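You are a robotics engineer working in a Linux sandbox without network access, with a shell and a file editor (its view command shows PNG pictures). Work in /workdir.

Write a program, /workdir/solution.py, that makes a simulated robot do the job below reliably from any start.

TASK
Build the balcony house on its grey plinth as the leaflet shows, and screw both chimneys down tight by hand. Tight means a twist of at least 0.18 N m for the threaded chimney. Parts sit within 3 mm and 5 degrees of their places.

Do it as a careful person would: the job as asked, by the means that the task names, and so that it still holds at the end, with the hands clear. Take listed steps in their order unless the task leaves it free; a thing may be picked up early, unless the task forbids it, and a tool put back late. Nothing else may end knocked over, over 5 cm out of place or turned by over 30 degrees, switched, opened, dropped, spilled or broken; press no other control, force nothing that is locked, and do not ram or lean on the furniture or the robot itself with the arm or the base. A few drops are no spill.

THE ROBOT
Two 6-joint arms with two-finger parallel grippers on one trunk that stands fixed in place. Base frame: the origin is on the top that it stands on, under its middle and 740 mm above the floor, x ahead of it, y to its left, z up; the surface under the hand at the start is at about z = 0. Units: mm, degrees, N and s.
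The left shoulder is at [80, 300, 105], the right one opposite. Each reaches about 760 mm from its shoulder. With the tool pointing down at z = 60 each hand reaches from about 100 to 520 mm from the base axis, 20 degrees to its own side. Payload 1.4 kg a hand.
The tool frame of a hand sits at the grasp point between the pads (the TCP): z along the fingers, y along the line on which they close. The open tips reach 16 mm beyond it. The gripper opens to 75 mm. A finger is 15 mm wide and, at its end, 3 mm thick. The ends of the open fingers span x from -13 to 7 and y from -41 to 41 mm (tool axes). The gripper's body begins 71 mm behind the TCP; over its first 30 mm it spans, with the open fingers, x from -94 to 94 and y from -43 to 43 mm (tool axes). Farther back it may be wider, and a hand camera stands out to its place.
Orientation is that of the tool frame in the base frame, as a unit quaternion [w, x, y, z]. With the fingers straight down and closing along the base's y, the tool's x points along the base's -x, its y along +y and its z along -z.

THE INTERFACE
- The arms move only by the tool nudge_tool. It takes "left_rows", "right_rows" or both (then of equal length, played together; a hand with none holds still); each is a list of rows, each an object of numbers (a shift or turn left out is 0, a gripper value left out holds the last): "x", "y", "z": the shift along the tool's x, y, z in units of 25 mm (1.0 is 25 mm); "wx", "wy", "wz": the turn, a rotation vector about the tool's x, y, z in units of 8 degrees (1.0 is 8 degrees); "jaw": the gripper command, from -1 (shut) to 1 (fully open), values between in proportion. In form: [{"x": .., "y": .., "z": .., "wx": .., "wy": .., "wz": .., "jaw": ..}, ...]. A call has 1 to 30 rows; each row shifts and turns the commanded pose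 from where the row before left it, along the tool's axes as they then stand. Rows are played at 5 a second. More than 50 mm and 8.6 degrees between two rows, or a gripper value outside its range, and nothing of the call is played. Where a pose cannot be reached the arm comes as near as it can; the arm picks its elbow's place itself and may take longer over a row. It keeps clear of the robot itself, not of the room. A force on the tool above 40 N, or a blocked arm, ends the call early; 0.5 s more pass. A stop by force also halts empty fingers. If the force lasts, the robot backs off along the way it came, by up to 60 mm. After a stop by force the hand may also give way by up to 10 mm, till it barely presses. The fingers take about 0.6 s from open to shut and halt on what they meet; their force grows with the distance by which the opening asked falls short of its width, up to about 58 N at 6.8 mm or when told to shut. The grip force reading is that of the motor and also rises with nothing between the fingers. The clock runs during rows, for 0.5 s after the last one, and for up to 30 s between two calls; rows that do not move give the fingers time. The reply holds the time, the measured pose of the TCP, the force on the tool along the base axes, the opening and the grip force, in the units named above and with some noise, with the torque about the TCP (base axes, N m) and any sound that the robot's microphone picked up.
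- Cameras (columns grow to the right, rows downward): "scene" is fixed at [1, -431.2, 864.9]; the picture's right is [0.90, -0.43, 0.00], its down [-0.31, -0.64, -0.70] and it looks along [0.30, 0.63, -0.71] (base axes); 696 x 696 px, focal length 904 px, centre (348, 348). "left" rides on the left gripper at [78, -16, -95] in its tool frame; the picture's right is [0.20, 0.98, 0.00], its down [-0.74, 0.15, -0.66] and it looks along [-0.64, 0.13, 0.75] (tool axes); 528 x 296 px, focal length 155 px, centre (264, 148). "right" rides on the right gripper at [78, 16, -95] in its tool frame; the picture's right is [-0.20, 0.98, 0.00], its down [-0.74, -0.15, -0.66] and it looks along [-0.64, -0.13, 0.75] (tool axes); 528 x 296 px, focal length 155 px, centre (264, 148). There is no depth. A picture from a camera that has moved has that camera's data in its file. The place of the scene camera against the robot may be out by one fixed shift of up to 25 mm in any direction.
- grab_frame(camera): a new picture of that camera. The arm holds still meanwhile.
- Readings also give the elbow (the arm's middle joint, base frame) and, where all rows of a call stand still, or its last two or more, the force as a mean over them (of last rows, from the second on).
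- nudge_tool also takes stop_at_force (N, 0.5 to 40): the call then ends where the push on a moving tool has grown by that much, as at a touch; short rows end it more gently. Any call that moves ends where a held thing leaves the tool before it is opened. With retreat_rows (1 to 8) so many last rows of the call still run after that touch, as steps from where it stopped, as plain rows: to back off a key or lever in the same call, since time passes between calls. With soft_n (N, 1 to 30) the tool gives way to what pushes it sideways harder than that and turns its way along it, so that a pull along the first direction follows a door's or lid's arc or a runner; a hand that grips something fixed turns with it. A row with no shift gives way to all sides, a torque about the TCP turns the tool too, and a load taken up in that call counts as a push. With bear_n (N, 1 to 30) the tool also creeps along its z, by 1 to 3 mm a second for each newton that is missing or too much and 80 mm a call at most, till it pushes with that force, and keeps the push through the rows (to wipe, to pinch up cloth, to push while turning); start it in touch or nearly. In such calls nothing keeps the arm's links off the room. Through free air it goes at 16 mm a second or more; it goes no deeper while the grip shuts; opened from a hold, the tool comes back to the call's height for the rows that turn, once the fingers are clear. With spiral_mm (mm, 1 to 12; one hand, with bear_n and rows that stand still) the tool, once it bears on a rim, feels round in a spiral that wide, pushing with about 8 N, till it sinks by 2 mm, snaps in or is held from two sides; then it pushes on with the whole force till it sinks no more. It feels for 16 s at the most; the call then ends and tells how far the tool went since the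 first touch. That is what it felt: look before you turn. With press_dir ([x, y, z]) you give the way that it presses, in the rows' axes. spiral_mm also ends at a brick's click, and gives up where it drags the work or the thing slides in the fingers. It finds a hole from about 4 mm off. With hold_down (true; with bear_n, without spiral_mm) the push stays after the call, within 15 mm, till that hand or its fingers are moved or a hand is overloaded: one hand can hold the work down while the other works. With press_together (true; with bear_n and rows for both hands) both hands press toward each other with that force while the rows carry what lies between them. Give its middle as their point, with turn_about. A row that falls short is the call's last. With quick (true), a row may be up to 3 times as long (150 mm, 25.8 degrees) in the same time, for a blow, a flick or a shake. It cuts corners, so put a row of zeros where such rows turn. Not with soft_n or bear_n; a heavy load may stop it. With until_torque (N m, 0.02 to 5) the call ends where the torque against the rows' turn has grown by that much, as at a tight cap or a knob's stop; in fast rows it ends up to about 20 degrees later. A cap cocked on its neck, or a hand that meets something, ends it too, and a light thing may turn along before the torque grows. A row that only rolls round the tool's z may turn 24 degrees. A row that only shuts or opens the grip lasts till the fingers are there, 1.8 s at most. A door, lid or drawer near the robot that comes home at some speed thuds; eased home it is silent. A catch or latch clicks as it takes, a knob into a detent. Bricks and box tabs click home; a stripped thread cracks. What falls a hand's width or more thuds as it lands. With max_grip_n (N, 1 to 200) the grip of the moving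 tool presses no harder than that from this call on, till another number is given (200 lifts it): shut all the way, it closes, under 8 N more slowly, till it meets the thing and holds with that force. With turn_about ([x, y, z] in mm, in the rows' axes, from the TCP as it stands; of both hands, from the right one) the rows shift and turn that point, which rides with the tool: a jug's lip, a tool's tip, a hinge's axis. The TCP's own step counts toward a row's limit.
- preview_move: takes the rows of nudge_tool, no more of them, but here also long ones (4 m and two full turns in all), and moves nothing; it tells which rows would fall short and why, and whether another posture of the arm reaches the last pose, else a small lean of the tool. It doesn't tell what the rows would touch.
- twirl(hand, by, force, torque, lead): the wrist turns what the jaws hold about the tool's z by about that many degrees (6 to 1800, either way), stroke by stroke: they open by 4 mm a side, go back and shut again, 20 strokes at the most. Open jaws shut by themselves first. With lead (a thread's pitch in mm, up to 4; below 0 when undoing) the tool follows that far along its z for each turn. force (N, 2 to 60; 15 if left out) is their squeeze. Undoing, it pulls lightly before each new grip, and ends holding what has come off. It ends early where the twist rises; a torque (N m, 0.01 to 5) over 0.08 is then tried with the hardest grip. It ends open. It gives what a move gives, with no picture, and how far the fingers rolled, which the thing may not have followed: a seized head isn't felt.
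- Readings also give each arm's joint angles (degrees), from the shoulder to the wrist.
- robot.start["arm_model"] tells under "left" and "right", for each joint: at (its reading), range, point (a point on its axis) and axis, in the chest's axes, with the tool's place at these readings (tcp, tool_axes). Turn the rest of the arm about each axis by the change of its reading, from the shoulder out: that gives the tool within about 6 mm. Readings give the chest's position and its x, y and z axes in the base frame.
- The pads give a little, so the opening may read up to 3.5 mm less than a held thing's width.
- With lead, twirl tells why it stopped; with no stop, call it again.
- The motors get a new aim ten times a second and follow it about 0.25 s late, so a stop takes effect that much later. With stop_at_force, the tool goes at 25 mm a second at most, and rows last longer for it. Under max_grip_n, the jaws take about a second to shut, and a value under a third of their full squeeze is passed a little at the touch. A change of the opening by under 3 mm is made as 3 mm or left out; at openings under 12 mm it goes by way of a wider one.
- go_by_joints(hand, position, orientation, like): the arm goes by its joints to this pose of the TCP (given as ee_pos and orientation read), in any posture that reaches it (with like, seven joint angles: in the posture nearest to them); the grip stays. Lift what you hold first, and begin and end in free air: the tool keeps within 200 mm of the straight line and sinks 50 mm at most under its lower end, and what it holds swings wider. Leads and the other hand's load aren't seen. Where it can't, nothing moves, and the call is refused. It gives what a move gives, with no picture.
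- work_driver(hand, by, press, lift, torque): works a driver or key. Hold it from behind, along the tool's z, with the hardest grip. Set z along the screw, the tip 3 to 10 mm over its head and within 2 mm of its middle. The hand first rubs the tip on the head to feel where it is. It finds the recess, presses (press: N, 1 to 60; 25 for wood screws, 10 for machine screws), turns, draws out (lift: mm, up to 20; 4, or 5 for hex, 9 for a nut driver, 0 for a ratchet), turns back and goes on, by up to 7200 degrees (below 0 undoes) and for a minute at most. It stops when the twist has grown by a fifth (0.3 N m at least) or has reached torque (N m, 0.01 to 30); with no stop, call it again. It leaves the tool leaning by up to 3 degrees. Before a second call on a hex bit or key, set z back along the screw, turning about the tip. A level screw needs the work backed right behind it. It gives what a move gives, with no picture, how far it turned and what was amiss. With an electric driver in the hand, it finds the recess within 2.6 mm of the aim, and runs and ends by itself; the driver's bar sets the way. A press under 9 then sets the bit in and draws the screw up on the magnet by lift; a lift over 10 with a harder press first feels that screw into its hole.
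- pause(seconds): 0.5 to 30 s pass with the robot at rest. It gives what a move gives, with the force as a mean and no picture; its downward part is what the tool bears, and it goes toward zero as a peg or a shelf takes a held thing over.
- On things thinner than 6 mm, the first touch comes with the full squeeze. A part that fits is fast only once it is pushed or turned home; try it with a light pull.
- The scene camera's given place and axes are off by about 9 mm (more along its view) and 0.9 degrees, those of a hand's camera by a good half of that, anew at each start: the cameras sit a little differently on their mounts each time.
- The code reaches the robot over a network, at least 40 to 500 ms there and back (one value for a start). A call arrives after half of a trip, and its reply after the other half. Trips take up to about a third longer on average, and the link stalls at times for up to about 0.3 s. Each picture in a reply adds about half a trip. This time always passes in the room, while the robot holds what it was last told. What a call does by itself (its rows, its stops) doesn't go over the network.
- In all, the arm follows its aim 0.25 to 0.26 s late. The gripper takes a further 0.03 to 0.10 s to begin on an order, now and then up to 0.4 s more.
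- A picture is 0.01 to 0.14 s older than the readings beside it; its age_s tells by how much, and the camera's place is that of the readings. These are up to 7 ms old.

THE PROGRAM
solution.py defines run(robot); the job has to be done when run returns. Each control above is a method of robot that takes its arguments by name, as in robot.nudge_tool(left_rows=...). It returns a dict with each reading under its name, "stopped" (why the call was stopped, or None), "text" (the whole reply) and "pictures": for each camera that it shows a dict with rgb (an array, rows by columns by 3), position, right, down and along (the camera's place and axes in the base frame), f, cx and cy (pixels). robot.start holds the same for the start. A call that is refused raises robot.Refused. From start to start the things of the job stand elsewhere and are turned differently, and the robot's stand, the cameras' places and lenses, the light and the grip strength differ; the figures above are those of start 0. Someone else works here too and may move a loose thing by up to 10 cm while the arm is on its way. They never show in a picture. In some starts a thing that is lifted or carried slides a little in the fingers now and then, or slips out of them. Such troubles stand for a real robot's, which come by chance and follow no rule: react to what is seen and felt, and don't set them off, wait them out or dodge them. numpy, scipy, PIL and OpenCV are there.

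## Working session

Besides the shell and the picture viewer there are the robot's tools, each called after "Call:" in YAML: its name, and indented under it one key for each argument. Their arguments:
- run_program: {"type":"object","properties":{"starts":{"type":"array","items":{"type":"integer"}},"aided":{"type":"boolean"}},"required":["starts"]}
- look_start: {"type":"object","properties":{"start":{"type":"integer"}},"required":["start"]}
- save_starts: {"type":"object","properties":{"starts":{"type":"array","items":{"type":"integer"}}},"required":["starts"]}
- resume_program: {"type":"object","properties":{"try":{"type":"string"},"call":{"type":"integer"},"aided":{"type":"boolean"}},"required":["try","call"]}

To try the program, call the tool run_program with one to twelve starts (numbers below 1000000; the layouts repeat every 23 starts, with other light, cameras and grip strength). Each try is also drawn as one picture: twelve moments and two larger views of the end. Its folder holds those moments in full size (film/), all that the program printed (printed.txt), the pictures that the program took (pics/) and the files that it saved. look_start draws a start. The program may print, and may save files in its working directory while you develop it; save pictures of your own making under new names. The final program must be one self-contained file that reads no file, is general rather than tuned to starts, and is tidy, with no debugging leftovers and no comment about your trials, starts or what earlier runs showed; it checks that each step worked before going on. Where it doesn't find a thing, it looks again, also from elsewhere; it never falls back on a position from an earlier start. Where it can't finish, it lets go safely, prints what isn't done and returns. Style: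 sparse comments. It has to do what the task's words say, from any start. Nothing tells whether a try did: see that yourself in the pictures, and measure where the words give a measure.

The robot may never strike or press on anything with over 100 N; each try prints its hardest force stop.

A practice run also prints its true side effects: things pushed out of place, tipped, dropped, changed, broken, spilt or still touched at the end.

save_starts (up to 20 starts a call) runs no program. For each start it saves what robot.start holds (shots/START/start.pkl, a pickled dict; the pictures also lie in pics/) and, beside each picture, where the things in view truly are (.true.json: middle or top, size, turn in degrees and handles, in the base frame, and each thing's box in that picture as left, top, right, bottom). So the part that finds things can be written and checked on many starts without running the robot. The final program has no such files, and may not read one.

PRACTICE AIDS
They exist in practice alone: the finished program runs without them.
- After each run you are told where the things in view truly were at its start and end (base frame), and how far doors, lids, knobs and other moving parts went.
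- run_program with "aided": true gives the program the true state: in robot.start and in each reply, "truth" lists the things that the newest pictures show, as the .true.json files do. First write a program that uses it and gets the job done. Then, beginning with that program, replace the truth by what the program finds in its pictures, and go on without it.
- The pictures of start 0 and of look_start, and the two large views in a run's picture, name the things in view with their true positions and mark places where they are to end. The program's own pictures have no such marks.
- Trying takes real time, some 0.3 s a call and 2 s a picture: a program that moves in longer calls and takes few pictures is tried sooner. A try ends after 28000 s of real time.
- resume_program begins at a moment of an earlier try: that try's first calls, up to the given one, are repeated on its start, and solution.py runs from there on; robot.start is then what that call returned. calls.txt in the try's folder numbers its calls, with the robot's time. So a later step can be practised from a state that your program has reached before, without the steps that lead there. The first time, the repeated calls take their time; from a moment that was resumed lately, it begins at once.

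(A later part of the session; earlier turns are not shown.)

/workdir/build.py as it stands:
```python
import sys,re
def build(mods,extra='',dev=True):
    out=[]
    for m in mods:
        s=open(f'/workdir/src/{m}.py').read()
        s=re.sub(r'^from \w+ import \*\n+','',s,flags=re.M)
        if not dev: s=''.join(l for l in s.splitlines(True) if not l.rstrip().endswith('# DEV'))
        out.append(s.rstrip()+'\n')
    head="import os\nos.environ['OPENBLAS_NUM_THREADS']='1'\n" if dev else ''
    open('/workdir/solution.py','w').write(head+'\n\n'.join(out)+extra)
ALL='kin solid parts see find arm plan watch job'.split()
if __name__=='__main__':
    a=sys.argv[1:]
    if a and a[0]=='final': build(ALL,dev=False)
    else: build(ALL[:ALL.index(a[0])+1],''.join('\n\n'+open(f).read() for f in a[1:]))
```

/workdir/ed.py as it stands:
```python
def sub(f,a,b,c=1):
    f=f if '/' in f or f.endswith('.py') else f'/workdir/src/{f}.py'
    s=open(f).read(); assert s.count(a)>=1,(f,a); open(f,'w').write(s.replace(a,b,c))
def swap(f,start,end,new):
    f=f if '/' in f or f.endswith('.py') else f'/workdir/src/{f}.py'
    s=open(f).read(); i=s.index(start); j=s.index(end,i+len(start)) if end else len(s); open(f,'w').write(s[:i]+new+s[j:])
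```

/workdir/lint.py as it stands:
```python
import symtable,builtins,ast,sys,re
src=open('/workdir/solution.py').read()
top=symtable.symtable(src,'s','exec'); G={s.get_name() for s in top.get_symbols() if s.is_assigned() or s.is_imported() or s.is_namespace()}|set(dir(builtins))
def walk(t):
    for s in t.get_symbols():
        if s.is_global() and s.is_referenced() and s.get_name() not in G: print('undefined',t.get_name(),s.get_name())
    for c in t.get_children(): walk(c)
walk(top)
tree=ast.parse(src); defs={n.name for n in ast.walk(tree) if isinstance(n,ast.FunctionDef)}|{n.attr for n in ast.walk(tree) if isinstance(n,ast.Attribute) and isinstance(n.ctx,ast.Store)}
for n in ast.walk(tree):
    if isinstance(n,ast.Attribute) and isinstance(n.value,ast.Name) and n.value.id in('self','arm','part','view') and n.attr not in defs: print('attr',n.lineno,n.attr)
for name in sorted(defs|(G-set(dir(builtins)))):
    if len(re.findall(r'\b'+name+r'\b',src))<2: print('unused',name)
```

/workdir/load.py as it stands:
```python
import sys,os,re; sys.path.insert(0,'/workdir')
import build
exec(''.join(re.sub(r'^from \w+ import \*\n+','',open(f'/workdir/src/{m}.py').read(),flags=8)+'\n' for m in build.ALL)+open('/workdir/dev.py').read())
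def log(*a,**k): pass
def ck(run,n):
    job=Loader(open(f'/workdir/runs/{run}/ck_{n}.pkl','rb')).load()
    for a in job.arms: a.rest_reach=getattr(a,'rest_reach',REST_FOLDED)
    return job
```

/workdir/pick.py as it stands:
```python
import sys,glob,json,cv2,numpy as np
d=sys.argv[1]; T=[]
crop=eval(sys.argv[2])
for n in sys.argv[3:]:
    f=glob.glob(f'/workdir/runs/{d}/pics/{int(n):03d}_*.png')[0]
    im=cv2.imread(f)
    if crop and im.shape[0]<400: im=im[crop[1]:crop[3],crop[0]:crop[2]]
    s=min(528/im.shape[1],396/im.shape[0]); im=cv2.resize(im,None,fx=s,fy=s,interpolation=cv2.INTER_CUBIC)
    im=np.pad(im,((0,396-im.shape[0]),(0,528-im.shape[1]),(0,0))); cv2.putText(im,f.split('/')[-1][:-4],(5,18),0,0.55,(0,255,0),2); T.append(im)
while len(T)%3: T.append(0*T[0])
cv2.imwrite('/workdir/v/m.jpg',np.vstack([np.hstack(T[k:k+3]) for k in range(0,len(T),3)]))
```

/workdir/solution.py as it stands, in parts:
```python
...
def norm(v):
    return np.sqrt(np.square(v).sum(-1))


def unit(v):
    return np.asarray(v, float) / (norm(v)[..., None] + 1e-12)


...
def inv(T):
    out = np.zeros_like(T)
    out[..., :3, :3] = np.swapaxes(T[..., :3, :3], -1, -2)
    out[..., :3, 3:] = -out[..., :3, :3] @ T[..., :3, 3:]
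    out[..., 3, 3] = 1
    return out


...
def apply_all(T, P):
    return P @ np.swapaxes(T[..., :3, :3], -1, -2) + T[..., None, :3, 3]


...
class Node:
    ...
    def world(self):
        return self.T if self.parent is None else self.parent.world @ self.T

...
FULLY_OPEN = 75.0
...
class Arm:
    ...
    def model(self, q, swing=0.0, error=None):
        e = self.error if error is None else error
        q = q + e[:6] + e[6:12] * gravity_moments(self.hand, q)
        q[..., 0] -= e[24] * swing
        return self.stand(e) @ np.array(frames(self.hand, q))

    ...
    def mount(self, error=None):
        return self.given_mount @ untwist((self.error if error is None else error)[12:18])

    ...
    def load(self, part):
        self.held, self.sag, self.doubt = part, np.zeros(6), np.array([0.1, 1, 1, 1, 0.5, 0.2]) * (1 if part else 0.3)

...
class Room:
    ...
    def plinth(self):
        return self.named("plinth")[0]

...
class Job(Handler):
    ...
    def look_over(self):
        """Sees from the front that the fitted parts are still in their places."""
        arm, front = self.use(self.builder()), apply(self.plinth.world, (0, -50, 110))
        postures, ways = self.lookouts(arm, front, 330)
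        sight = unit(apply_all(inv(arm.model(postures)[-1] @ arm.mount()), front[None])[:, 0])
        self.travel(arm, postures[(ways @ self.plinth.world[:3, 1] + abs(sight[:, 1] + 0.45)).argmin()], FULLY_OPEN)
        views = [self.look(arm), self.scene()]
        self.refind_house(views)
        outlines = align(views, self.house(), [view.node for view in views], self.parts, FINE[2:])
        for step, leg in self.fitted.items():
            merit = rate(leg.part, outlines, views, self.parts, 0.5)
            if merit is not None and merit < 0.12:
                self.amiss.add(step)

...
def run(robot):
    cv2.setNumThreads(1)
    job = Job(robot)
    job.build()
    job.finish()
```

```bash
cd /workdir; python - <<'E'
from ed import *
sub('job','''        sight = unit(apply_all(inv(arm.model(postures)[-1] @ arm.mount()), front[None])[:, 0])
        self.travel(arm, postures[(ways @ self.plinth.world[:3, 1] + abs(sight[:, 1] + 0.45)).argmin()], FULLY_OPEN)
''','''        middles = np.array([leg.part.middle for leg in self.fitted.values()])
        off_centre = abs(unit(apply_all(inv(arm.model(postures)[-1] @ arm.mount()), middles))[..., 1] + 0.4).max(1)
        self.travel(arm, postures[(ways @ self.plinth.world[:3, 1] + 2 * off_centre).argmin()], FULLY_OPEN)
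''')
E
python - <<'E'
exec(open('/workdir/load.py').read())
import glob
n=sorted(int(f.split('_')[-1][:-4]) for f in glob.glob('runs/047_start228/ck_*.pkl'))[-1]; job=ck('047_start228',n)
def travel(arm,q,o): print('to',q); raise SystemExit
job.travel=travel; job.park=lambda a:None; job.look_over()
E
python build.py final; python lint.py; diff old/solution_048.py solution.py; cp solution.py old/solution_049.py; rm -rf old/src_049; cp -r src old/src_049
python - <<'E'
import glob,json,numpy as np,subprocess
t=np.radians(-14); front=np.array([np.sin(t),-np.cos(t),0]); c=np.array([379,-173,105.])+10*front; B=[]
for f in glob.glob('runs/048_start237/pics/*right.json'):
    n=int(f.split('/')[-1].split('_')[0]); j=json.load(open(f)); d=c-j['position']; z=d@j['along']
    if n>600 and z>50:
        u,v=j['cx']+j['f']*(d@j['right'])/z,j['cy']+j['f']*(d@j['down'])/z
        if 30<u<500 and 25<v<120: B.append((round(-(d@front)/np.linalg.norm(d),2),n))
B=sorted(B)[::-1][:3]; print(B); subprocess.run(['python','pick.py','048_start237','(110,0,420,190)']+[str(b[1]) for b in B])
E
```

```text
to [-63.86 -16.18 131.88  70.11  40.51 108.42]
2294d2293
<         inward = CHIMNEY_NEARER * (step.name == "chimney") * unit((arm.foot - planned[:3, 3]) * (1, 1, 0))
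2300c2299
<             tool = shift(inward + radius * rz(137.5 * (k + self.setbacks))[:3, 0]) @ tool
---
>             tool = shift(self.aim_off(arm, step) + radius * rz(137.5 * (k + self.setbacks))[:3, 0]) @ tool
2314a2314,2321
>     def aim_off(self, arm, step):
>         """How far beside its seat a part is aimed; the handrail makes up for some of the floor's play on the rods."""
>         seat = self.seat(step)[:3, 3]
>         if step.name == "handrail":
>             floor = next(s for s in STEPS if s.name == step.host)
>             return 0.7 * (apply(self.plinth.world, np.add(floor.seat, step.seat)) - seat).clip(-1.2, 1.2) * (1, 1, 0)
>         return CHIMNEY_NEARER * (step.name == "chimney") * unit((arm.foot - seat) * (1, 1, 0))
> 
2556,2557c2563,2565
<         sight = unit(apply_all(inv(arm.model(postures)[-1] @ arm.mount()), front[None])[:, 0])
<         self.travel(arm, postures[(ways @ self.plinth.world[:3, 1] + abs(sight[:, 1] + 0.45)).argmin()], FULLY_OPEN)
---
>         middles = np.array([leg.part.middle for leg in self.fitted.values()])
>         off_centre = abs(unit(apply_all(inv(arm.model(postures)[-1] @ arm.mount()), middles))[..., 1] + 0.4).max(1)
>         self.travel(arm, postures[(ways @ self.plinth.world[:3, 1] + 2 * off_centre).argmin()], FULLY_OPEN)
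[(np.float64(0.86), 744), (np.float64(0.4), 739), (np.float64(0.03), 812)]
```

View /workdir/v/m.jpg

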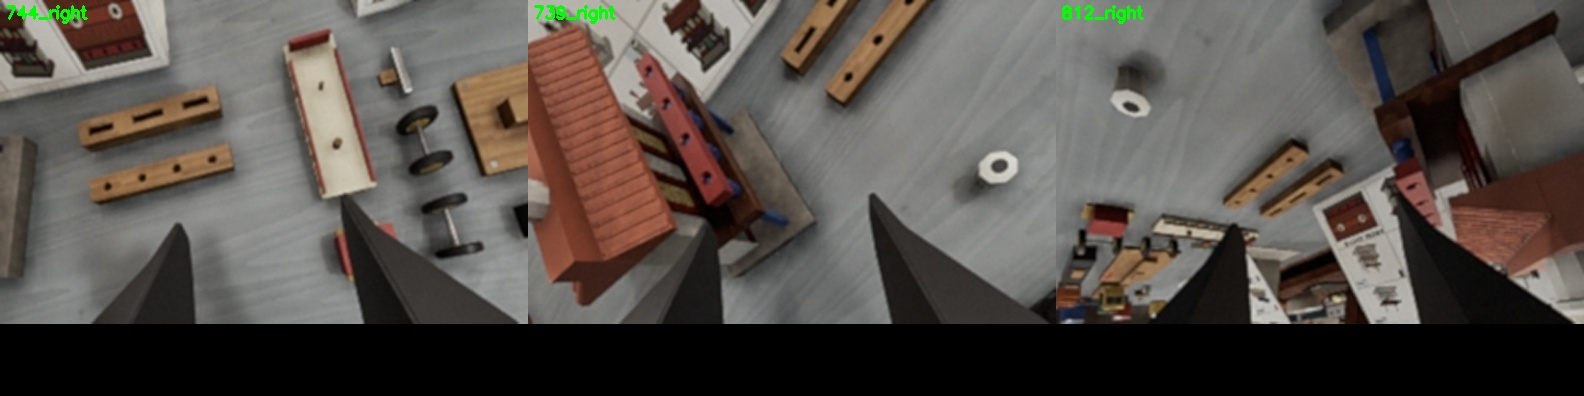

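Call:
run_program:
  starts: [241,242,243,244,245,246,247,248,249,250,251,252]

```text
start 241: the program ran to its end; ended at 1436 s after 815 calls; force stops 0; side effects: none; picture: runs/049_start241/film.png
truly, at the start (base frame, mm): house plinth middle [395.0, 221.0, 106.0], turned -94.0 degrees; ground storey middle [298.0, 590.0, 35.0], turned -19.0 degrees; balcony floor middle [213.0, 417.0, 9.0], turned -128.0 degrees; upper storey middle [454.0, 362.0, 36.0], turned 6.0 degrees; tiled roof middle [526.0, 562.0, 18.0], turned -157.0 degrees; house door middle [430.0, -5.0, 38.0], turned -90.0 degrees; balcony shutter middle [430.0, 53.0, 38.0], turned -90.0 degrees; balcony shutter middle [430.0, -63.0, 38.0], turned -90.0 degrees; baluster middle [532.0, -83.0, 20.0], turned -13.0 degrees; baluster middle [511.0, 153.0, 20.0], turned -146.0 degrees; baluster middle [392.0, 103.0, 20.0], turned 26.0 degrees; baluster middle [314.0, 84.0, 20.0], turned 88.0 degrees; handrail middle [228.0, 129.0, 6.0], turned 96.0 degrees; threaded chimney middle [295.0, 269.0, 15.0], turned 133.0 degrees; threaded chimney middle [290.0, 185.0, 15.0], turned -165.0 degrees; bus bumper middle [407.0, -286.0, 7.0], turned -90.0 degrees
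truly, at the end (base frame, mm): house plinth middle [424.0, 239.0, 106.0], turned -154.0 degrees; ground storey middle [436.0, 214.0, 55.0], turned -154.0 degrees; balcony floor middle [425.0, 234.0, 99.0], turned -155.0 degrees; upper storey middle [435.0, 214.0, 133.0], turned -154.0 degrees; tiled roof middle [435.0, 214.0, 187.0], turned -154.0 degrees; house door middle [429.0, 227.0, 57.0], turned -154.0 degrees; balcony shutter middle [455.0, 241.0, 133.0], turned -154.0 degrees; balcony shutter middle [401.0, 215.0, 133.0], turned -154.0 degrees; baluster middle [360.0, 245.0, 118.0], turned 51.0 degrees; baluster middle [458.0, 292.0, 118.0], turned -150.0 degrees; baluster middle [425.0, 276.0, 118.0], turned 29.0 degrees; baluster middle [392.0, 260.0, 118.0], turned -17.0 degrees; handrail middle [409.0, 268.0, 135.0], turned -155.0 degrees; threaded chimney middle [476.0, 233.0, 220.0], turned 163.0 degrees; threaded chimney middle [395.0, 194.0, 220.0], turned 108.0 degrees
Setback: a part has been moved
The house is built and both chimneys are tight.

start 242: the program ran to its end; ended at 1308 s after 798 calls; force stops 0; side effects: none; picture: runs/049_start242/film.png
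truly, at the start (base frame, mm): house plinth middle [373.0, -220.0, 106.0], turned -88.0 degrees; ground storey middle [566.0, 175.0, 35.0], turned 128.0 degrees; balcony floor middle [271.0, -16.0, 9.0], turned -161.0 degrees; upper storey middle [491.0, -31.0, 36.0], turned -84.0 degrees; tiled roof middle [290.0, 248.0, 18.0], turned -166.0 degrees; house door middle [430.0, -405.0, 38.0], turned -90.0 degrees; balcony shutter middle [430.0, -347.0, 38.0], turned -90.0 degrees; balcony shutter middle [430.0, -463.0, 38.0], turned -90.0 degrees; baluster middle [492.0, -286.0, 20.0], turned 61.0 degrees; baluster middle [508.0, -249.0, 20.0], turned -81.0 degrees; baluster middle [247.0, -154.0, 20.0], turned 119.0 degrees; handrail middle [398.0, -39.0, 6.0], turned -94.0 degrees; threaded chimney middle [242.0, -235.0, 15.0], turned 30.0 degrees; threaded chimney middle [232.0, -363.0, 15.0], turned -90.0 degrees; lacquer tin middle [490.0, 345.0, 31.0], turned -90.0 degrees; lacquer tin middle [590.0, 330.0, 31.0], turned -90.0 degrees
truly, at the end (base frame, mm): house plinth middle [387.0, -193.0, 106.0], turned -123.0 degrees; ground storey middle [411.0, -208.0, 55.0], turned -123.0 degrees; balcony floor middle [391.0, -197.0, 99.0], turned -123.0 degrees; upper storey middle [409.0, -209.0, 133.0], turned -123.0 degrees; tiled roof middle [410.0, -209.0, 187.0], turned -123.0 degrees; house door middle [399.0, -200.0, 57.0], turned -123.0 degrees; balcony shutter middle [413.0, -176.0, 133.0], turned -123.0 degrees; balcony shutter middle [380.0, -226.0, 133.0], turned -123.0 degrees; baluster middle [350.0, -191.0, 118.0], turned 79.0 degrees; baluster middle [330.0, -222.0, 118.0], turned 46.0 degrees; baluster middle [369.0, -162.0, 118.0], turned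 -89.0 degrees; baluster middle [390.0, -132.0, 118.0], turned 112.0 degrees; handrail middle [360.0, -177.0, 135.0], turned -123.0 degrees; threaded chimney middle [435.0, -171.0, 220.0], turned 59.0 degrees; threaded chimney middle [386.0, -246.0, 220.0], turned -36.0 degrees; bus bonnet middle [222.0, -605.0, 14.0], turned -90.0 degrees
The house is built and both chimneys are tight.

start 243: the program ran to its end; ended at 1099 s after 858 calls; force stops 0; side effects: none; picture: runs/049_start243/film.png
truly, at the start (base frame, mm): house plinth middle [412.0, -198.0, 106.0], turned 57.0 degrees; ground storey middle [142.0, 91.0, 35.0], turned -96.0 degrees; balcony floor middle [283.0, 15.0, 9.0], turned 30.0 degrees; upper storey middle [542.0, 107.0, 36.0], turned -20.0 degrees; tiled roof middle [326.0, 234.0, 18.0], turned -86.0 degrees; house door middle [430.0, -405.0, 38.0], turned -90.0 degrees; balcony shutter middle [430.0, -347.0, 38.0], turned -90.0 degrees; balcony shutter middle [430.0, -463.0, 38.0], turned -90.0 degrees; baluster middle [418.0, -499.0, 20.0], turned 15.0 degrees; baluster middle [282.0, -262.0, 20.0], turned -77.0 degrees; baluster middle [235.0, -399.0, 20.0], turned 28.0 degrees; baluster middle [260.0, -332.0, 20.0], turned 66.0 degrees; handrail middle [426.0, 4.0, 6.0], turned -80.0 degrees; threaded chimney middle [160.0, -216.0, 15.0], turned 9.0 degrees; threaded chimney middle [238.0, -287.0, 15.0], turned 13.0 degrees; lacquer tin middle [490.0, 345.0, 31.0], turned -90.0 degrees
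truly, at the end (base frame, mm): house plinth middle [394.0, -196.0, 106.0], turned -19.0 degrees; ground storey middle [404.0, -169.0, 55.0], turned -19.0 degrees; balcony floor middle [397.0, -191.0, 99.0], turned -19.0 degrees; upper storey middle [404.0, -169.0, 133.0], turned -19.0 degrees; tiled roof middle [404.0, -169.0, 187.0], turned 161.0 degrees; handrail middle [385.0, -226.0, 135.0], turned 161.0 degrees; threaded chimney middle [446.0, -184.0, 220.0], turned -132.0 degrees; threaded chimney middle [361.0, -154.0, 220.0], turned 81.0 degrees; bus bonnet middle [222.0, -605.0, 14.0], turned -90.0 degrees; wheel set middle [225.0, -688.0, 20.0], turned -90.0 degrees; wheel set middle [317.0, -688.0, 20.0], turned -90.0 degrees; bus roof middle [380.0, -605.0, 13.0], turned 0.0 degrees; bus bumper middle [407.0, -686.0, 7.0], turned -90.0 degrees; bus chassis middle [215.0, -880.0, 19.0], turned -90.0 degrees
The house is built and both chimneys are tight.

start 244: the program ran to its end; ended at 1205 s after 826 calls; force stops 0; side effects: none; picture: runs/049_start244/film.png
truly, at the start (base frame, mm): house plinth middle [368.0, 197.0, 106.0], turned -93.0 degrees; ground storey middle [201.0, 561.0, 35.0], turned 173.0 degrees; balcony floor middle [274.0, 391.0, 9.0], turned 135.0 degrees; upper storey middle [461.0, 388.0, 36.0], turned -82.0 degrees; tiled roof middle [410.0, 606.0, 18.0], turned 98.0 degrees; house door middle [430.0, -5.0, 38.0], turned -90.0 degrees; balcony shutter middle [430.0, 53.0, 38.0], turned -90.0 degrees; balcony shutter middle [430.0, -63.0, 38.0], turned -90.0 degrees; baluster middle [351.0, -123.0, 20.0], turned 25.0 degrees; baluster middle [228.0, 17.0, 20.0], turned -69.0 degrees; baluster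 middle [234.0, 91.0, 20.0], turned -5.0 degrees; baluster middle [482.0, 195.0, 20.0], turned 133.0 degrees; handrail middle [395.0, 400.0, 6.0], turned -91.0 degrees; threaded chimney middle [186.0, 160.0, 15.0], turned -41.0 degrees; threaded chimney middle [253.0, 129.0, 15.0], turned 164.0 degrees; bus bumper middle [407.0, -286.0, 7.0], turned -90.0 degrees
truly, at the end (base frame, mm): house plinth middle [395.0, 209.0, 106.0], turned -58.0 degrees; ground storey middle [418.0, 223.0, 55.0], turned -59.0 degrees; balcony floor middle [399.0, 211.0, 99.0], turned -58.0 degrees; upper storey middle [418.0, 223.0, 133.0], turned -59.0 degrees; tiled roof middle [420.0, 224.0, 187.0], turned -58.0 degrees; house door middle [406.0, 216.0, 57.0], turned -59.0 degrees; balcony shutter middle [390.0, 241.0, 133.0], turned -59.0 degrees; balcony shutter middle [420.0, 190.0, 133.0], turned -59.0 degrees; baluster middle [377.0, 176.0, 118.0], turned 42.0 degrees; baluster middle [358.0, 207.0, 118.0], turned -58.0 degrees; baluster middle [339.0, 238.0, 118.0], turned 14.0 degrees; baluster middle [396.0, 145.0, 118.0], turned -109.0 degrees; handrail middle [368.0, 191.0, 135.0], turned -58.0 degrees; threaded chimney middle [442.0, 186.0, 220.0], turned 22.0 degrees; threaded chimney middle [395.0, 262.0, 220.0], turned 116.0 degrees; bus chassis middle [215.0, -480.0, 19.0], turned -90.0 degrees
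The house is built and both chimneys are tight.

start 245: the program ran to its end; ended at 1298 s after 847 calls; force stops 0; side effects: none; picture: runs/049_start245/film.png
truly, at the start (base frame, mm): house plinth middle [338.0, -190.0, 106.0], turned -94.0 degrees; ground storey middle [114.0, -45.0, 35.0], turned 85.0 degrees; balcony floor middle [312.0, 5.0, 9.0], turned -90.0 degrees; upper storey middle [470.0, 8.0, 36.0], turned -99.0 degrees; tiled roof middle [401.0, 199.0, 18.0], turned -128.0 degrees; house door middle [430.0, -405.0, 38.0], turned -90.0 degrees; balcony shutter middle [430.0, -347.0, 38.0], turned -90.0 degrees; balcony shutter middle [430.0, -463.0, 38.0], turned -90.0 degrees; baluster middle [167.0, -341.0, 20.0], turned -171.0 degrees; baluster middle [488.0, -267.0, 20.0], turned -130.0 degrees; baluster middle [235.0, -200.0, 20.0], turned 101.0 degrees; baluster middle [490.0, -235.0, 20.0], turned -168.0 degrees; handrail middle [398.0, 12.0, 6.0], turned -85.0 degrees; threaded chimney middle [180.0, -161.0, 15.0], turned -97.0 degrees; threaded chimney middle [188.0, -258.0, 15.0], turned 87.0 degrees; lacquer tin middle [490.0, 345.0, 31.0], turned -90.0 degrees
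truly, at the end (base frame, mm): house plinth middle [394.0, -196.0, 106.0], turned -126.0 degrees; ground storey middle [417.0, -211.0, 55.0], turned -126.0 degrees; balcony floor middle [399.0, -200.0, 99.0], turned -126.0 degrees; upper storey middle [417.0, -212.0, 133.0], turned -126.0 degrees; tiled roof middle [416.0, -212.0, 187.0], turned -126.0 degrees; house door middle [404.0, -203.0, 57.0], turned -126.0 degrees; balcony shutter middle [422.0, -178.0, 133.0], turned -126.0 degrees; balcony shutter middle [387.0, -228.0, 133.0], turned -126.0 degrees; baluster middle [337.0, -222.0, 118.0], turned 38.0 degrees; baluster middle [358.0, -192.0, 118.0], turned 111.0 degrees; baluster middle [379.0, -164.0, 118.0], turned 173.0 degrees; baluster middle [400.0, -134.0, 118.0], turned 70.0 degrees; handrail middle [368.0, -179.0, 135.0], turned -126.0 degrees; threaded chimney middle [443.0, -176.0, 220.0], turned -122.0 degrees; threaded chimney middle [390.0, -249.0, 220.0], turned -37.0 degrees; bus bonnet middle [222.0, -605.0, 14.0], turned -90.0 degrees
Setback: the ground storey slipped out of the fingers
Setback: the upper storey slipped out of the fingers
The house is built and both chimneys are tight.

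start 246: the program ran to its end; ended at 1037 s after 843 calls; force stops 0; side effects: none; picture: runs/049_start246/film.png
truly, at the start (base frame, mm): house plinth middle [423.0, -189.0, 106.0], turned 11.0 degrees; ground storey middle [250.0, 163.0, 35.0], turned 5.0 degrees; balcony floor middle [195.0, 9.0, 9.0], turned -62.0 degrees; upper storey middle [581.0, 168.0, 36.0], turned -96.0 degrees; tiled roof middle [256.0, 286.0, 18.0], turned 6.0 degrees; house door middle [430.0, -405.0, 38.0], turned -90.0 degrees; balcony shutter middle [430.0, -347.0, 38.0], turned -90.0 degrees; balcony shutter middle [430.0, -463.0, 38.0], turned -90.0 degrees; baluster middle [504.0, -323.0, 20.0], turned 152.0 degrees; baluster middle [310.0, -303.0, 20.0], turned 42.0 degrees; baluster middle [278.0, -139.0, 20.0], turned 172.0 degrees; baluster middle [496.0, -470.0, 20.0], turned 22.0 degrees; handrail middle [233.0, -208.0, 6.0], turned 171.0 degrees; threaded chimney middle [206.0, -141.0, 15.0], turned -26.0 degrees; threaded chimney middle [163.0, -286.0, 15.0], turned 88.0 degrees; lacquer tin middle [490.0, 345.0, 31.0], turned -90.0 degrees
truly, at the end (base frame, mm): house plinth middle [417.0, -186.0, 106.0], turned -21.0 degrees; ground storey middle [427.0, -160.0, 55.0], turned -21.0 degrees; balcony floor middle [418.0, -180.0, 99.0], turned -21.0 degrees; upper storey middle [427.0, -161.0, 133.0], turned -21.0 degrees; tiled roof middle [427.0, -161.0, 187.0], turned 158.0 degrees; baluster middle [355.0, -195.0, 118.0], turned -69.0 degrees; handrail middle [405.0, -216.0, 135.0], turned 158.0 degrees; threaded chimney middle [385.0, -144.0, 220.0], turned -26.0 degrees; threaded chimney middle [469.0, -176.0, 220.0],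 turned 8.0 degrees; bus bonnet middle [222.0, -605.0, 14.0], turned -90.0 degrees; wheel set middle [225.0, -688.0, 20.0], turned -90.0 degrees; wheel set middle [317.0, -688.0, 20.0], turned -90.0 degrees; bus roof middle [380.0, -605.0, 13.0], turned 0.0 degrees; bus bumper middle [407.0, -686.0, 7.0], turned -90.0 degrees; bus chassis middle [215.0, -880.0, 19.0], turned -90.0 degrees
The house is built and both chimneys are tight.

start 247: the program ran to its end; ended at 1096 s after 773 calls; force stops 0; side effects: none; picture: runs/049_start247/film.png
truly, at the start (base frame, mm): house plinth middle [385.0, 102.0, 106.0], turned -92.0 degrees; ground storey middle [271.0, 468.0, 35.0], turned 158.0 degrees; balcony floor middle [307.0, 310.0, 9.0], turned -93.0 degrees; upper storey middle [471.0, 292.0, 36.0], turned -90.0 degrees; tiled roof middle [593.0, 463.0, 18.0], turned 164.0 degrees; house door middle [430.0, -105.0, 38.0], turned -90.0 degrees; balcony shutter middle [430.0, -47.0, 38.0], turned -90.0 degrees; balcony shutter middle [430.0, -163.0, 38.0], turned -90.0 degrees; baluster middle [498.0, -207.0, 20.0], turned -130.0 degrees; baluster middle [278.0, 138.0, 20.0], turned 19.0 degrees; baluster middle [491.0, 112.0, 20.0], turned 45.0 degrees; baluster middle [473.0, -4.0, 20.0], turned 87.0 degrees; handrail middle [396.0, 290.0, 6.0], turned 84.0 degrees; threaded chimney middle [160.0, 89.0, 15.0], turned 148.0 degrees; threaded chimney middle [191.0, 25.0, 15.0], turned 91.0 degrees; bus roof middle [380.0, -305.0, 13.0], turned 0.0 degrees
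truly, at the end (base frame, mm): house plinth middle [374.0, 96.0, 106.0], turned -75.0 degrees; ground storey middle [400.0, 102.0, 55.0], turned -75.0 degrees; balcony floor middle [379.0, 98.0, 99.0], turned -75.0 degrees; upper storey middle [400.0, 103.0, 133.0], turned -76.0 degrees; tiled roof middle [402.0, 102.0, 187.0], turned 105.0 degrees; balcony shutter middle [378.0, 128.0, 133.0], turned -75.0 degrees; balcony shutter middle [393.0, 70.0, 133.0], turned -76.0 degrees; baluster middle [357.0, 36.0, 118.0], turned -108.0 degrees; baluster middle [329.0, 140.0, 118.0], turned 24.0 degrees; baluster middle [339.0, 105.0, 118.0], turned 54.0 degrees; baluster middle [348.0, 71.0, 118.0], turned -1.0 degrees; handrail middle [344.0, 88.0, 135.0], turned 105.0 degrees; threaded chimney middle [412.0, 60.0, 220.0], turned -166.0 degrees; threaded chimney middle [389.0, 147.0, 220.0], turned 151.0 degrees; bus chassis middle [215.0, -580.0, 19.0], turned -90.0 degrees; lacquer tin middle [490.0, 645.0, 31.0], turned -90.0 degrees
The house is built and both chimneys are tight.

start 248: the program ran to its end; ended at 1223 s after 810 calls; force stops 0; side effects: none; picture: runs/049_start248/film.png
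truly, at the start (base frame, mm): house plinth middle [353.0, 82.0, 106.0], turned -71.0 degrees; ground storey middle [180.0, 473.0, 35.0], turned 131.0 degrees; balcony floor middle [313.0, 306.0, 9.0], turned 18.0 degrees; upper storey middle [513.0, 414.0, 36.0], turned 27.0 degrees; tiled roof middle [359.0, 522.0, 18.0], turned 77.0 degrees; house door middle [430.0, -105.0, 38.0], turned -90.0 degrees; balcony shutter middle [430.0, -47.0, 38.0], turned -90.0 degrees; balcony shutter middle [430.0, -163.0, 38.0], turned -90.0 degrees; baluster middle [341.0, 212.0, 20.0], turned -137.0 degrees; baluster middle [205.0, 167.0, 20.0], turned -24.0 degrees; baluster middle [243.0, 47.0, 20.0], turned 88.0 degrees; baluster middle [253.0, -158.0, 20.0], turned -77.0 degrees; handrail middle [486.0, 241.0, 6.0], turned -90.0 degrees; threaded chimney middle [198.0, 96.0, 15.0], turned 52.0 degrees; threaded chimney middle [148.0, 85.0, 15.0], turned 82.0 degrees; bus roof middle [380.0, -305.0, 13.0], turned 0.0 degrees
truly, at the end (base frame, mm): house plinth middle [356.0, 85.0, 106.0], turned -74.0 degrees; ground storey middle [382.0, 92.0, 55.0], turned -74.0 degrees; balcony floor middle [360.0, 87.0, 99.0], turned -74.0 degrees; upper storey middle [382.0, 93.0, 133.0], turned -74.0 degrees; tiled roof middle [382.0, 93.0, 187.0], turned -74.0 degrees; house door middle [367.0, 89.0, 57.0], turned -74.0 degrees; balcony shutter middle [359.0, 117.0, 133.0], turned -74.0 degrees; balcony shutter middle [376.0, 60.0, 133.0], turned -74.0 degrees; baluster middle [310.0, 128.0, 118.0], turned -121.0 degrees; baluster middle [329.0, 60.0, 118.0], turned -24.0 degrees; baluster middle [319.0, 94.0, 118.0], turned 84.0 degrees; baluster middle [338.0, 25.0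, 118.0], turned -65.0 degrees; handrail middle [324.0, 77.0, 135.0], turned -75.0 degrees; threaded chimney middle [370.0, 136.0, 220.0], turned 12.0 degrees; threaded chimney middle [395.0, 49.0, 220.0], turned 139.0 degrees; bus chassis middle [215.0, -580.0, 19.0], turned -90.0 degrees
The house is built and both chimneys are tight.

start 249: the program ran to its end; ended at 1123 s after 872 calls; force stops 0; side effects: none; picture: runs/049_start249/film.png
truly, at the start (base frame, mm): house plinth middle [445.0, -217.0, 106.0], turned -108.0 degrees; ground storey middle [273.0, 269.0, 35.0], turned 137.0 degrees; balcony floor middle [266.0, -21.0, 9.0], turned -97.0 degrees; upper storey middle [479.0, -11.0, 36.0], turned 70.0 degrees; tiled roof middle [525.0, 189.0, 18.0], turned 152.0 degrees; house door middle [430.0, -405.0, 38.0], turned -90.0 degrees; balcony shutter middle [430.0, -347.0, 38.0], turned -90.0 degrees; balcony shutter middle [430.0, -463.0, 38.0], turned -90.0 degrees; baluster middle [224.0, -509.0, 20.0], turned -92.0 degrees; baluster middle [308.0, -326.0, 20.0], turned 136.0 degrees; baluster middle [394.0, -520.0, 20.0], turned 128.0 degrees; baluster middle [512.0, -397.0, 20.0], turned 162.0 degrees; handrail middle [374.0, 3.0, 6.0], turned -84.0 degrees; threaded chimney middle [276.0, -185.0, 15.0], turned 98.0 degrees; threaded chimney middle [242.0, -371.0, 15.0], turned -32.0 degrees; bus bonnet middle [222.0, -605.0, 14.0], turned -90.0 degrees
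truly, at the end (base frame, mm): house plinth middle [410.0, -190.0, 106.0], turned -130.0 degrees; ground storey middle [432.0, -208.0, 55.0], turned -129.0 degrees; balcony floor middle [413.0, -194.0, 99.0], turned -130.0 degrees; upper storey middle [431.0, -207.0, 133.0], turned -130.0 degrees; tiled roof middle [431.0, -207.0, 187.0], turned 50.0 degrees; house door middle [420.0, -198.0, 57.0], turned -129.0 degrees; balcony shutter middle [439.0, -175.0, 133.0], turned -130.0 degrees; balcony shutter middle [399.0, -220.0, 133.0], turned -130.0 degrees; baluster middle [350.0, -211.0, 118.0], turned -24.0 degrees; baluster middle [419.0, -128.0, 118.0], turned -152.0 degrees; baluster middle [373.0, -184.0, 118.0], turned -163.0 degrees; baluster middle [396.0, -156.0, 118.0], turned -153.0 degrees; handrail middle [385.0, -170.0, 135.0], turned -130.0 degrees; threaded chimney middle [460.0, -174.0, 220.0], turned 96.0 degrees; threaded chimney middle [403.0, -243.0, 220.0], turned -91.0 degrees; bus bonnet middle [222.0, -605.0, 14.0], turned -90.0 degrees
The house is built and both chimneys are tight.

start 250: the program ran to its end; ended at 1036 s after 732 calls; force stops 0; side effects: none; picture: runs/049_start250/film.png
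truly, at the start (base frame, mm): house plinth middle [402.0, 219.0, 106.0], turned -93.0 degrees; ground storey middle [279.0, 659.0, 35.0], turned -66.0 degrees; balcony floor middle [216.0, 393.0, 9.0], turned 98.0 degrees; upper storey middle [418.0, 444.0, 36.0], turned 27.0 degrees; tiled roof middle [531.0, 576.0, 18.0], turned 3.0 degrees; house door middle [430.0, -5.0, 38.0], turned -90.0 degrees; balcony shutter middle [430.0, 53.0, 38.0], turned -90.0 degrees; balcony shutter middle [430.0, -63.0, 38.0], turned -90.0 degrees; baluster middle [273.0, 182.0, 20.0], turned -117.0 degrees; baluster middle [235.0, 161.0, 20.0], turned -60.0 degrees; baluster middle [272.0, 75.0, 20.0], turned 136.0 degrees; baluster middle [502.0, -38.0, 20.0], turned 71.0 degrees; handrail middle [500.0, 222.0, 6.0], turned 82.0 degrees; threaded chimney middle [297.0, 266.0, 15.0], turned -108.0 degrees; threaded chimney middle [248.0, 20.0, 15.0], turned 105.0 degrees; bus bumper middle [407.0, -286.0, 7.0], turned -90.0 degrees
truly, at the end (base frame, mm): house plinth middle [419.0, 213.0, 106.0], turned -56.0 degrees; ground storey middle [443.0, 228.0, 55.0], turned -56.0 degrees; balcony floor middle [423.0, 217.0, 99.0], turned -57.0 degrees; upper storey middle [442.0, 229.0, 133.0], turned -56.0 degrees; tiled roof middle [443.0, 228.0, 187.0], turned -56.0 degrees; house door middle [430.0, 220.0, 57.0], turned -56.0 degrees; balcony shutter middle [413.0, 245.0, 133.0], turned -56.0 degrees; balcony shutter middle [445.0, 196.0, 133.0], turned -56.0 degrees; baluster middle [363.0, 241.0, 118.0], turned 17.0 degrees; baluster middle [382.0, 211.0, 118.0], turned 93.0 degrees; baluster middle [402.0, 182.0, 118.0], turned 154.0 degrees; baluster middle [421.0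, 151.0, 118.0], turned 65.0 degrees; handrail middle [392.0, 196.0, 135.0], turned -57.0 degrees; threaded chimney middle [417.0, 266.0, 220.0], turned -105.0 degrees; threaded chimney middle [467.0, 192.0, 220.0], turned 165.0 degrees
The house is built and both chimneys are tight.

start 251: the program ran to its end; ended at 1347 s after 894 calls; force stops 0; side effects: none; picture: runs/049_start251/film.png
truly, at the start (base frame, mm): house plinth middle [413.0, 201.0, 106.0], turned -176.0 degrees; ground storey middle [199.0, 516.0, 35.0], turned 80.0 degrees; balcony floor middle [376.0, 398.0, 9.0], turned -87.0 degrees; upper storey middle [547.0, 550.0, 36.0], turned 112.0 degrees; tiled roof middle [391.0, 596.0, 18.0], turned 111.0 degrees; house door middle [430.0, -5.0, 38.0], turned -90.0 degrees; balcony shutter middle [430.0, 53.0, 38.0], turned -90.0 degrees; balcony shutter middle [430.0, -63.0, 38.0], turned -90.0 degrees; baluster middle [293.0, 12.0, 20.0], turned -14.0 degrees; baluster middle [482.0, 82.0, 20.0], turned 43.0 degrees; baluster middle [349.0, -130.0, 20.0], turned -22.0 degrees; baluster middle [455.0, -109.0, 20.0], turned -92.0 degrees; handrail middle [169.0, 228.0, 6.0], turned 86.0 degrees; threaded chimney middle [289.0, 289.0, 15.0], turned -142.0 degrees; threaded chimney middle [245.0, 195.0, 15.0], turned -22.0 degrees; bus bumper middle [407.0, -286.0, 7.0], turned -90.0 degrees
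truly, at the end (base frame, mm): house plinth middle [397.0, 203.0, 106.0], turned -163.0 degrees; ground storey middle [404.0, 177.0, 55.0], turned -163.0 degrees; balcony floor middle [398.0, 197.0, 99.0], turned -164.0 degrees; upper storey middle [405.0, 177.0, 133.0], turned -164.0 degrees; tiled roof middle [405.0, 177.0, 187.0], turned 17.0 degrees; house door middle [400.0, 192.0, 57.0], turned -163.0 degrees; balcony shutter middle [429.0, 200.0, 133.0], turned -164.0 degrees; balcony shutter middle [371.0, 182.0, 133.0], turned -164.0 degrees; baluster middle [405.0, 238.0, 118.0], turned -113.0 degrees; baluster middle [440.0, 248.0, 118.0], turned 51.0 degrees; baluster middle [336.0, 218.0, 118.0], turned 53.0 degrees; baluster middle [371.0, 228.0, 118.0], turned -38.0 degrees; handrail middle [388.0, 234.0, 135.0], turned -163.0 degrees; threaded chimney middle [448.0, 189.0, 220.0], turned -127.0 degrees; threaded chimney middle [362.0, 163.0, 220.0], turned 13.0 degrees
The house is built and both chimneys are tight.

start 252: the program ran to its end; ended at 1361 s after 849 calls; force stops 0; side effects: none; picture: runs/049_start252/film.png
truly, at the start (base frame, mm): house plinth middle [425.0, 123.0, 106.0], turned 16.0 degrees; ground storey middle [89.0, 445.0, 35.0], turned 130.0 degrees; balcony floor middle [314.0, 325.0, 9.0], turned -86.0 degrees; upper storey middle [426.0, 319.0, 36.0], turned -107.0 degrees; tiled roof middle [368.0, 531.0, 18.0], turned -90.0 degrees; house door middle [430.0, -105.0, 38.0], turned -90.0 degrees; balcony shutter middle [430.0, -47.0, 38.0], turned -90.0 degrees; balcony shutter middle [430.0, -163.0, 38.0], turned -90.0 degrees; baluster middle [275.0, 69.0, 20.0], turned -6.0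 degrees; baluster middle [492.0, -78.0, 20.0], turned -165.0 degrees; baluster middle [513.0, -145.0, 20.0], turned -69.0 degrees; handrail middle [453.0, -2.0, 6.0], turned -7.0 degrees; threaded chimney middle [216.0, 144.0, 15.0], turned 125.0 degrees; threaded chimney middle [285.0, 206.0, 15.0], turned 13.0 degrees; bus roof middle [380.0, -305.0, 13.0], turned 0.0 degrees; bus bumper middle [407.0, -386.0, 7.0], turned -90.0 degrees
truly, at the end (base frame, mm): house plinth middle [421.0, 131.0, 106.0], turned -59.0 degrees; ground storey middle [444.0, 145.0, 55.0], turned -59.0 degrees; balcony floor middle [425.0, 135.0, 99.0], turned -59.0 degrees; upper storey middle [444.0, 146.0, 133.0], turned -59.0 degrees; tiled roof middle [444.0, 147.0, 187.0], turned 121.0 degrees; house door middle [431.0, 138.0, 57.0], turned -60.0 degrees; balcony shutter middle [416.0, 165.0, 133.0], turned -59.0 degrees; balcony shutter middle [447.0, 114.0, 133.0], turned -59.0 degrees; baluster middle [421.0, 70.0, 118.0], turned 108.0 degrees; baluster middle [365.0, 162.0, 118.0], turned 11.0 degrees; baluster middle [383.0, 130.0, 118.0], turned -164.0 degrees; baluster middle [402.0, 100.0, 118.0], turned -73.0 degrees; handrail middle [393.0, 115.0, 135.0], turned -59.0 degrees; threaded chimney middle [468.0, 107.0, 220.0], turned 20.0 degrees; threaded chimney middle [422.0, 184.0, 220.0], turned -52.0 degrees; bus chassis middle [215.0, -580.0, 19.0], turned -90.0 degrees
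Setback: a part has been moved
The house is built and both chimneys are tight.
```

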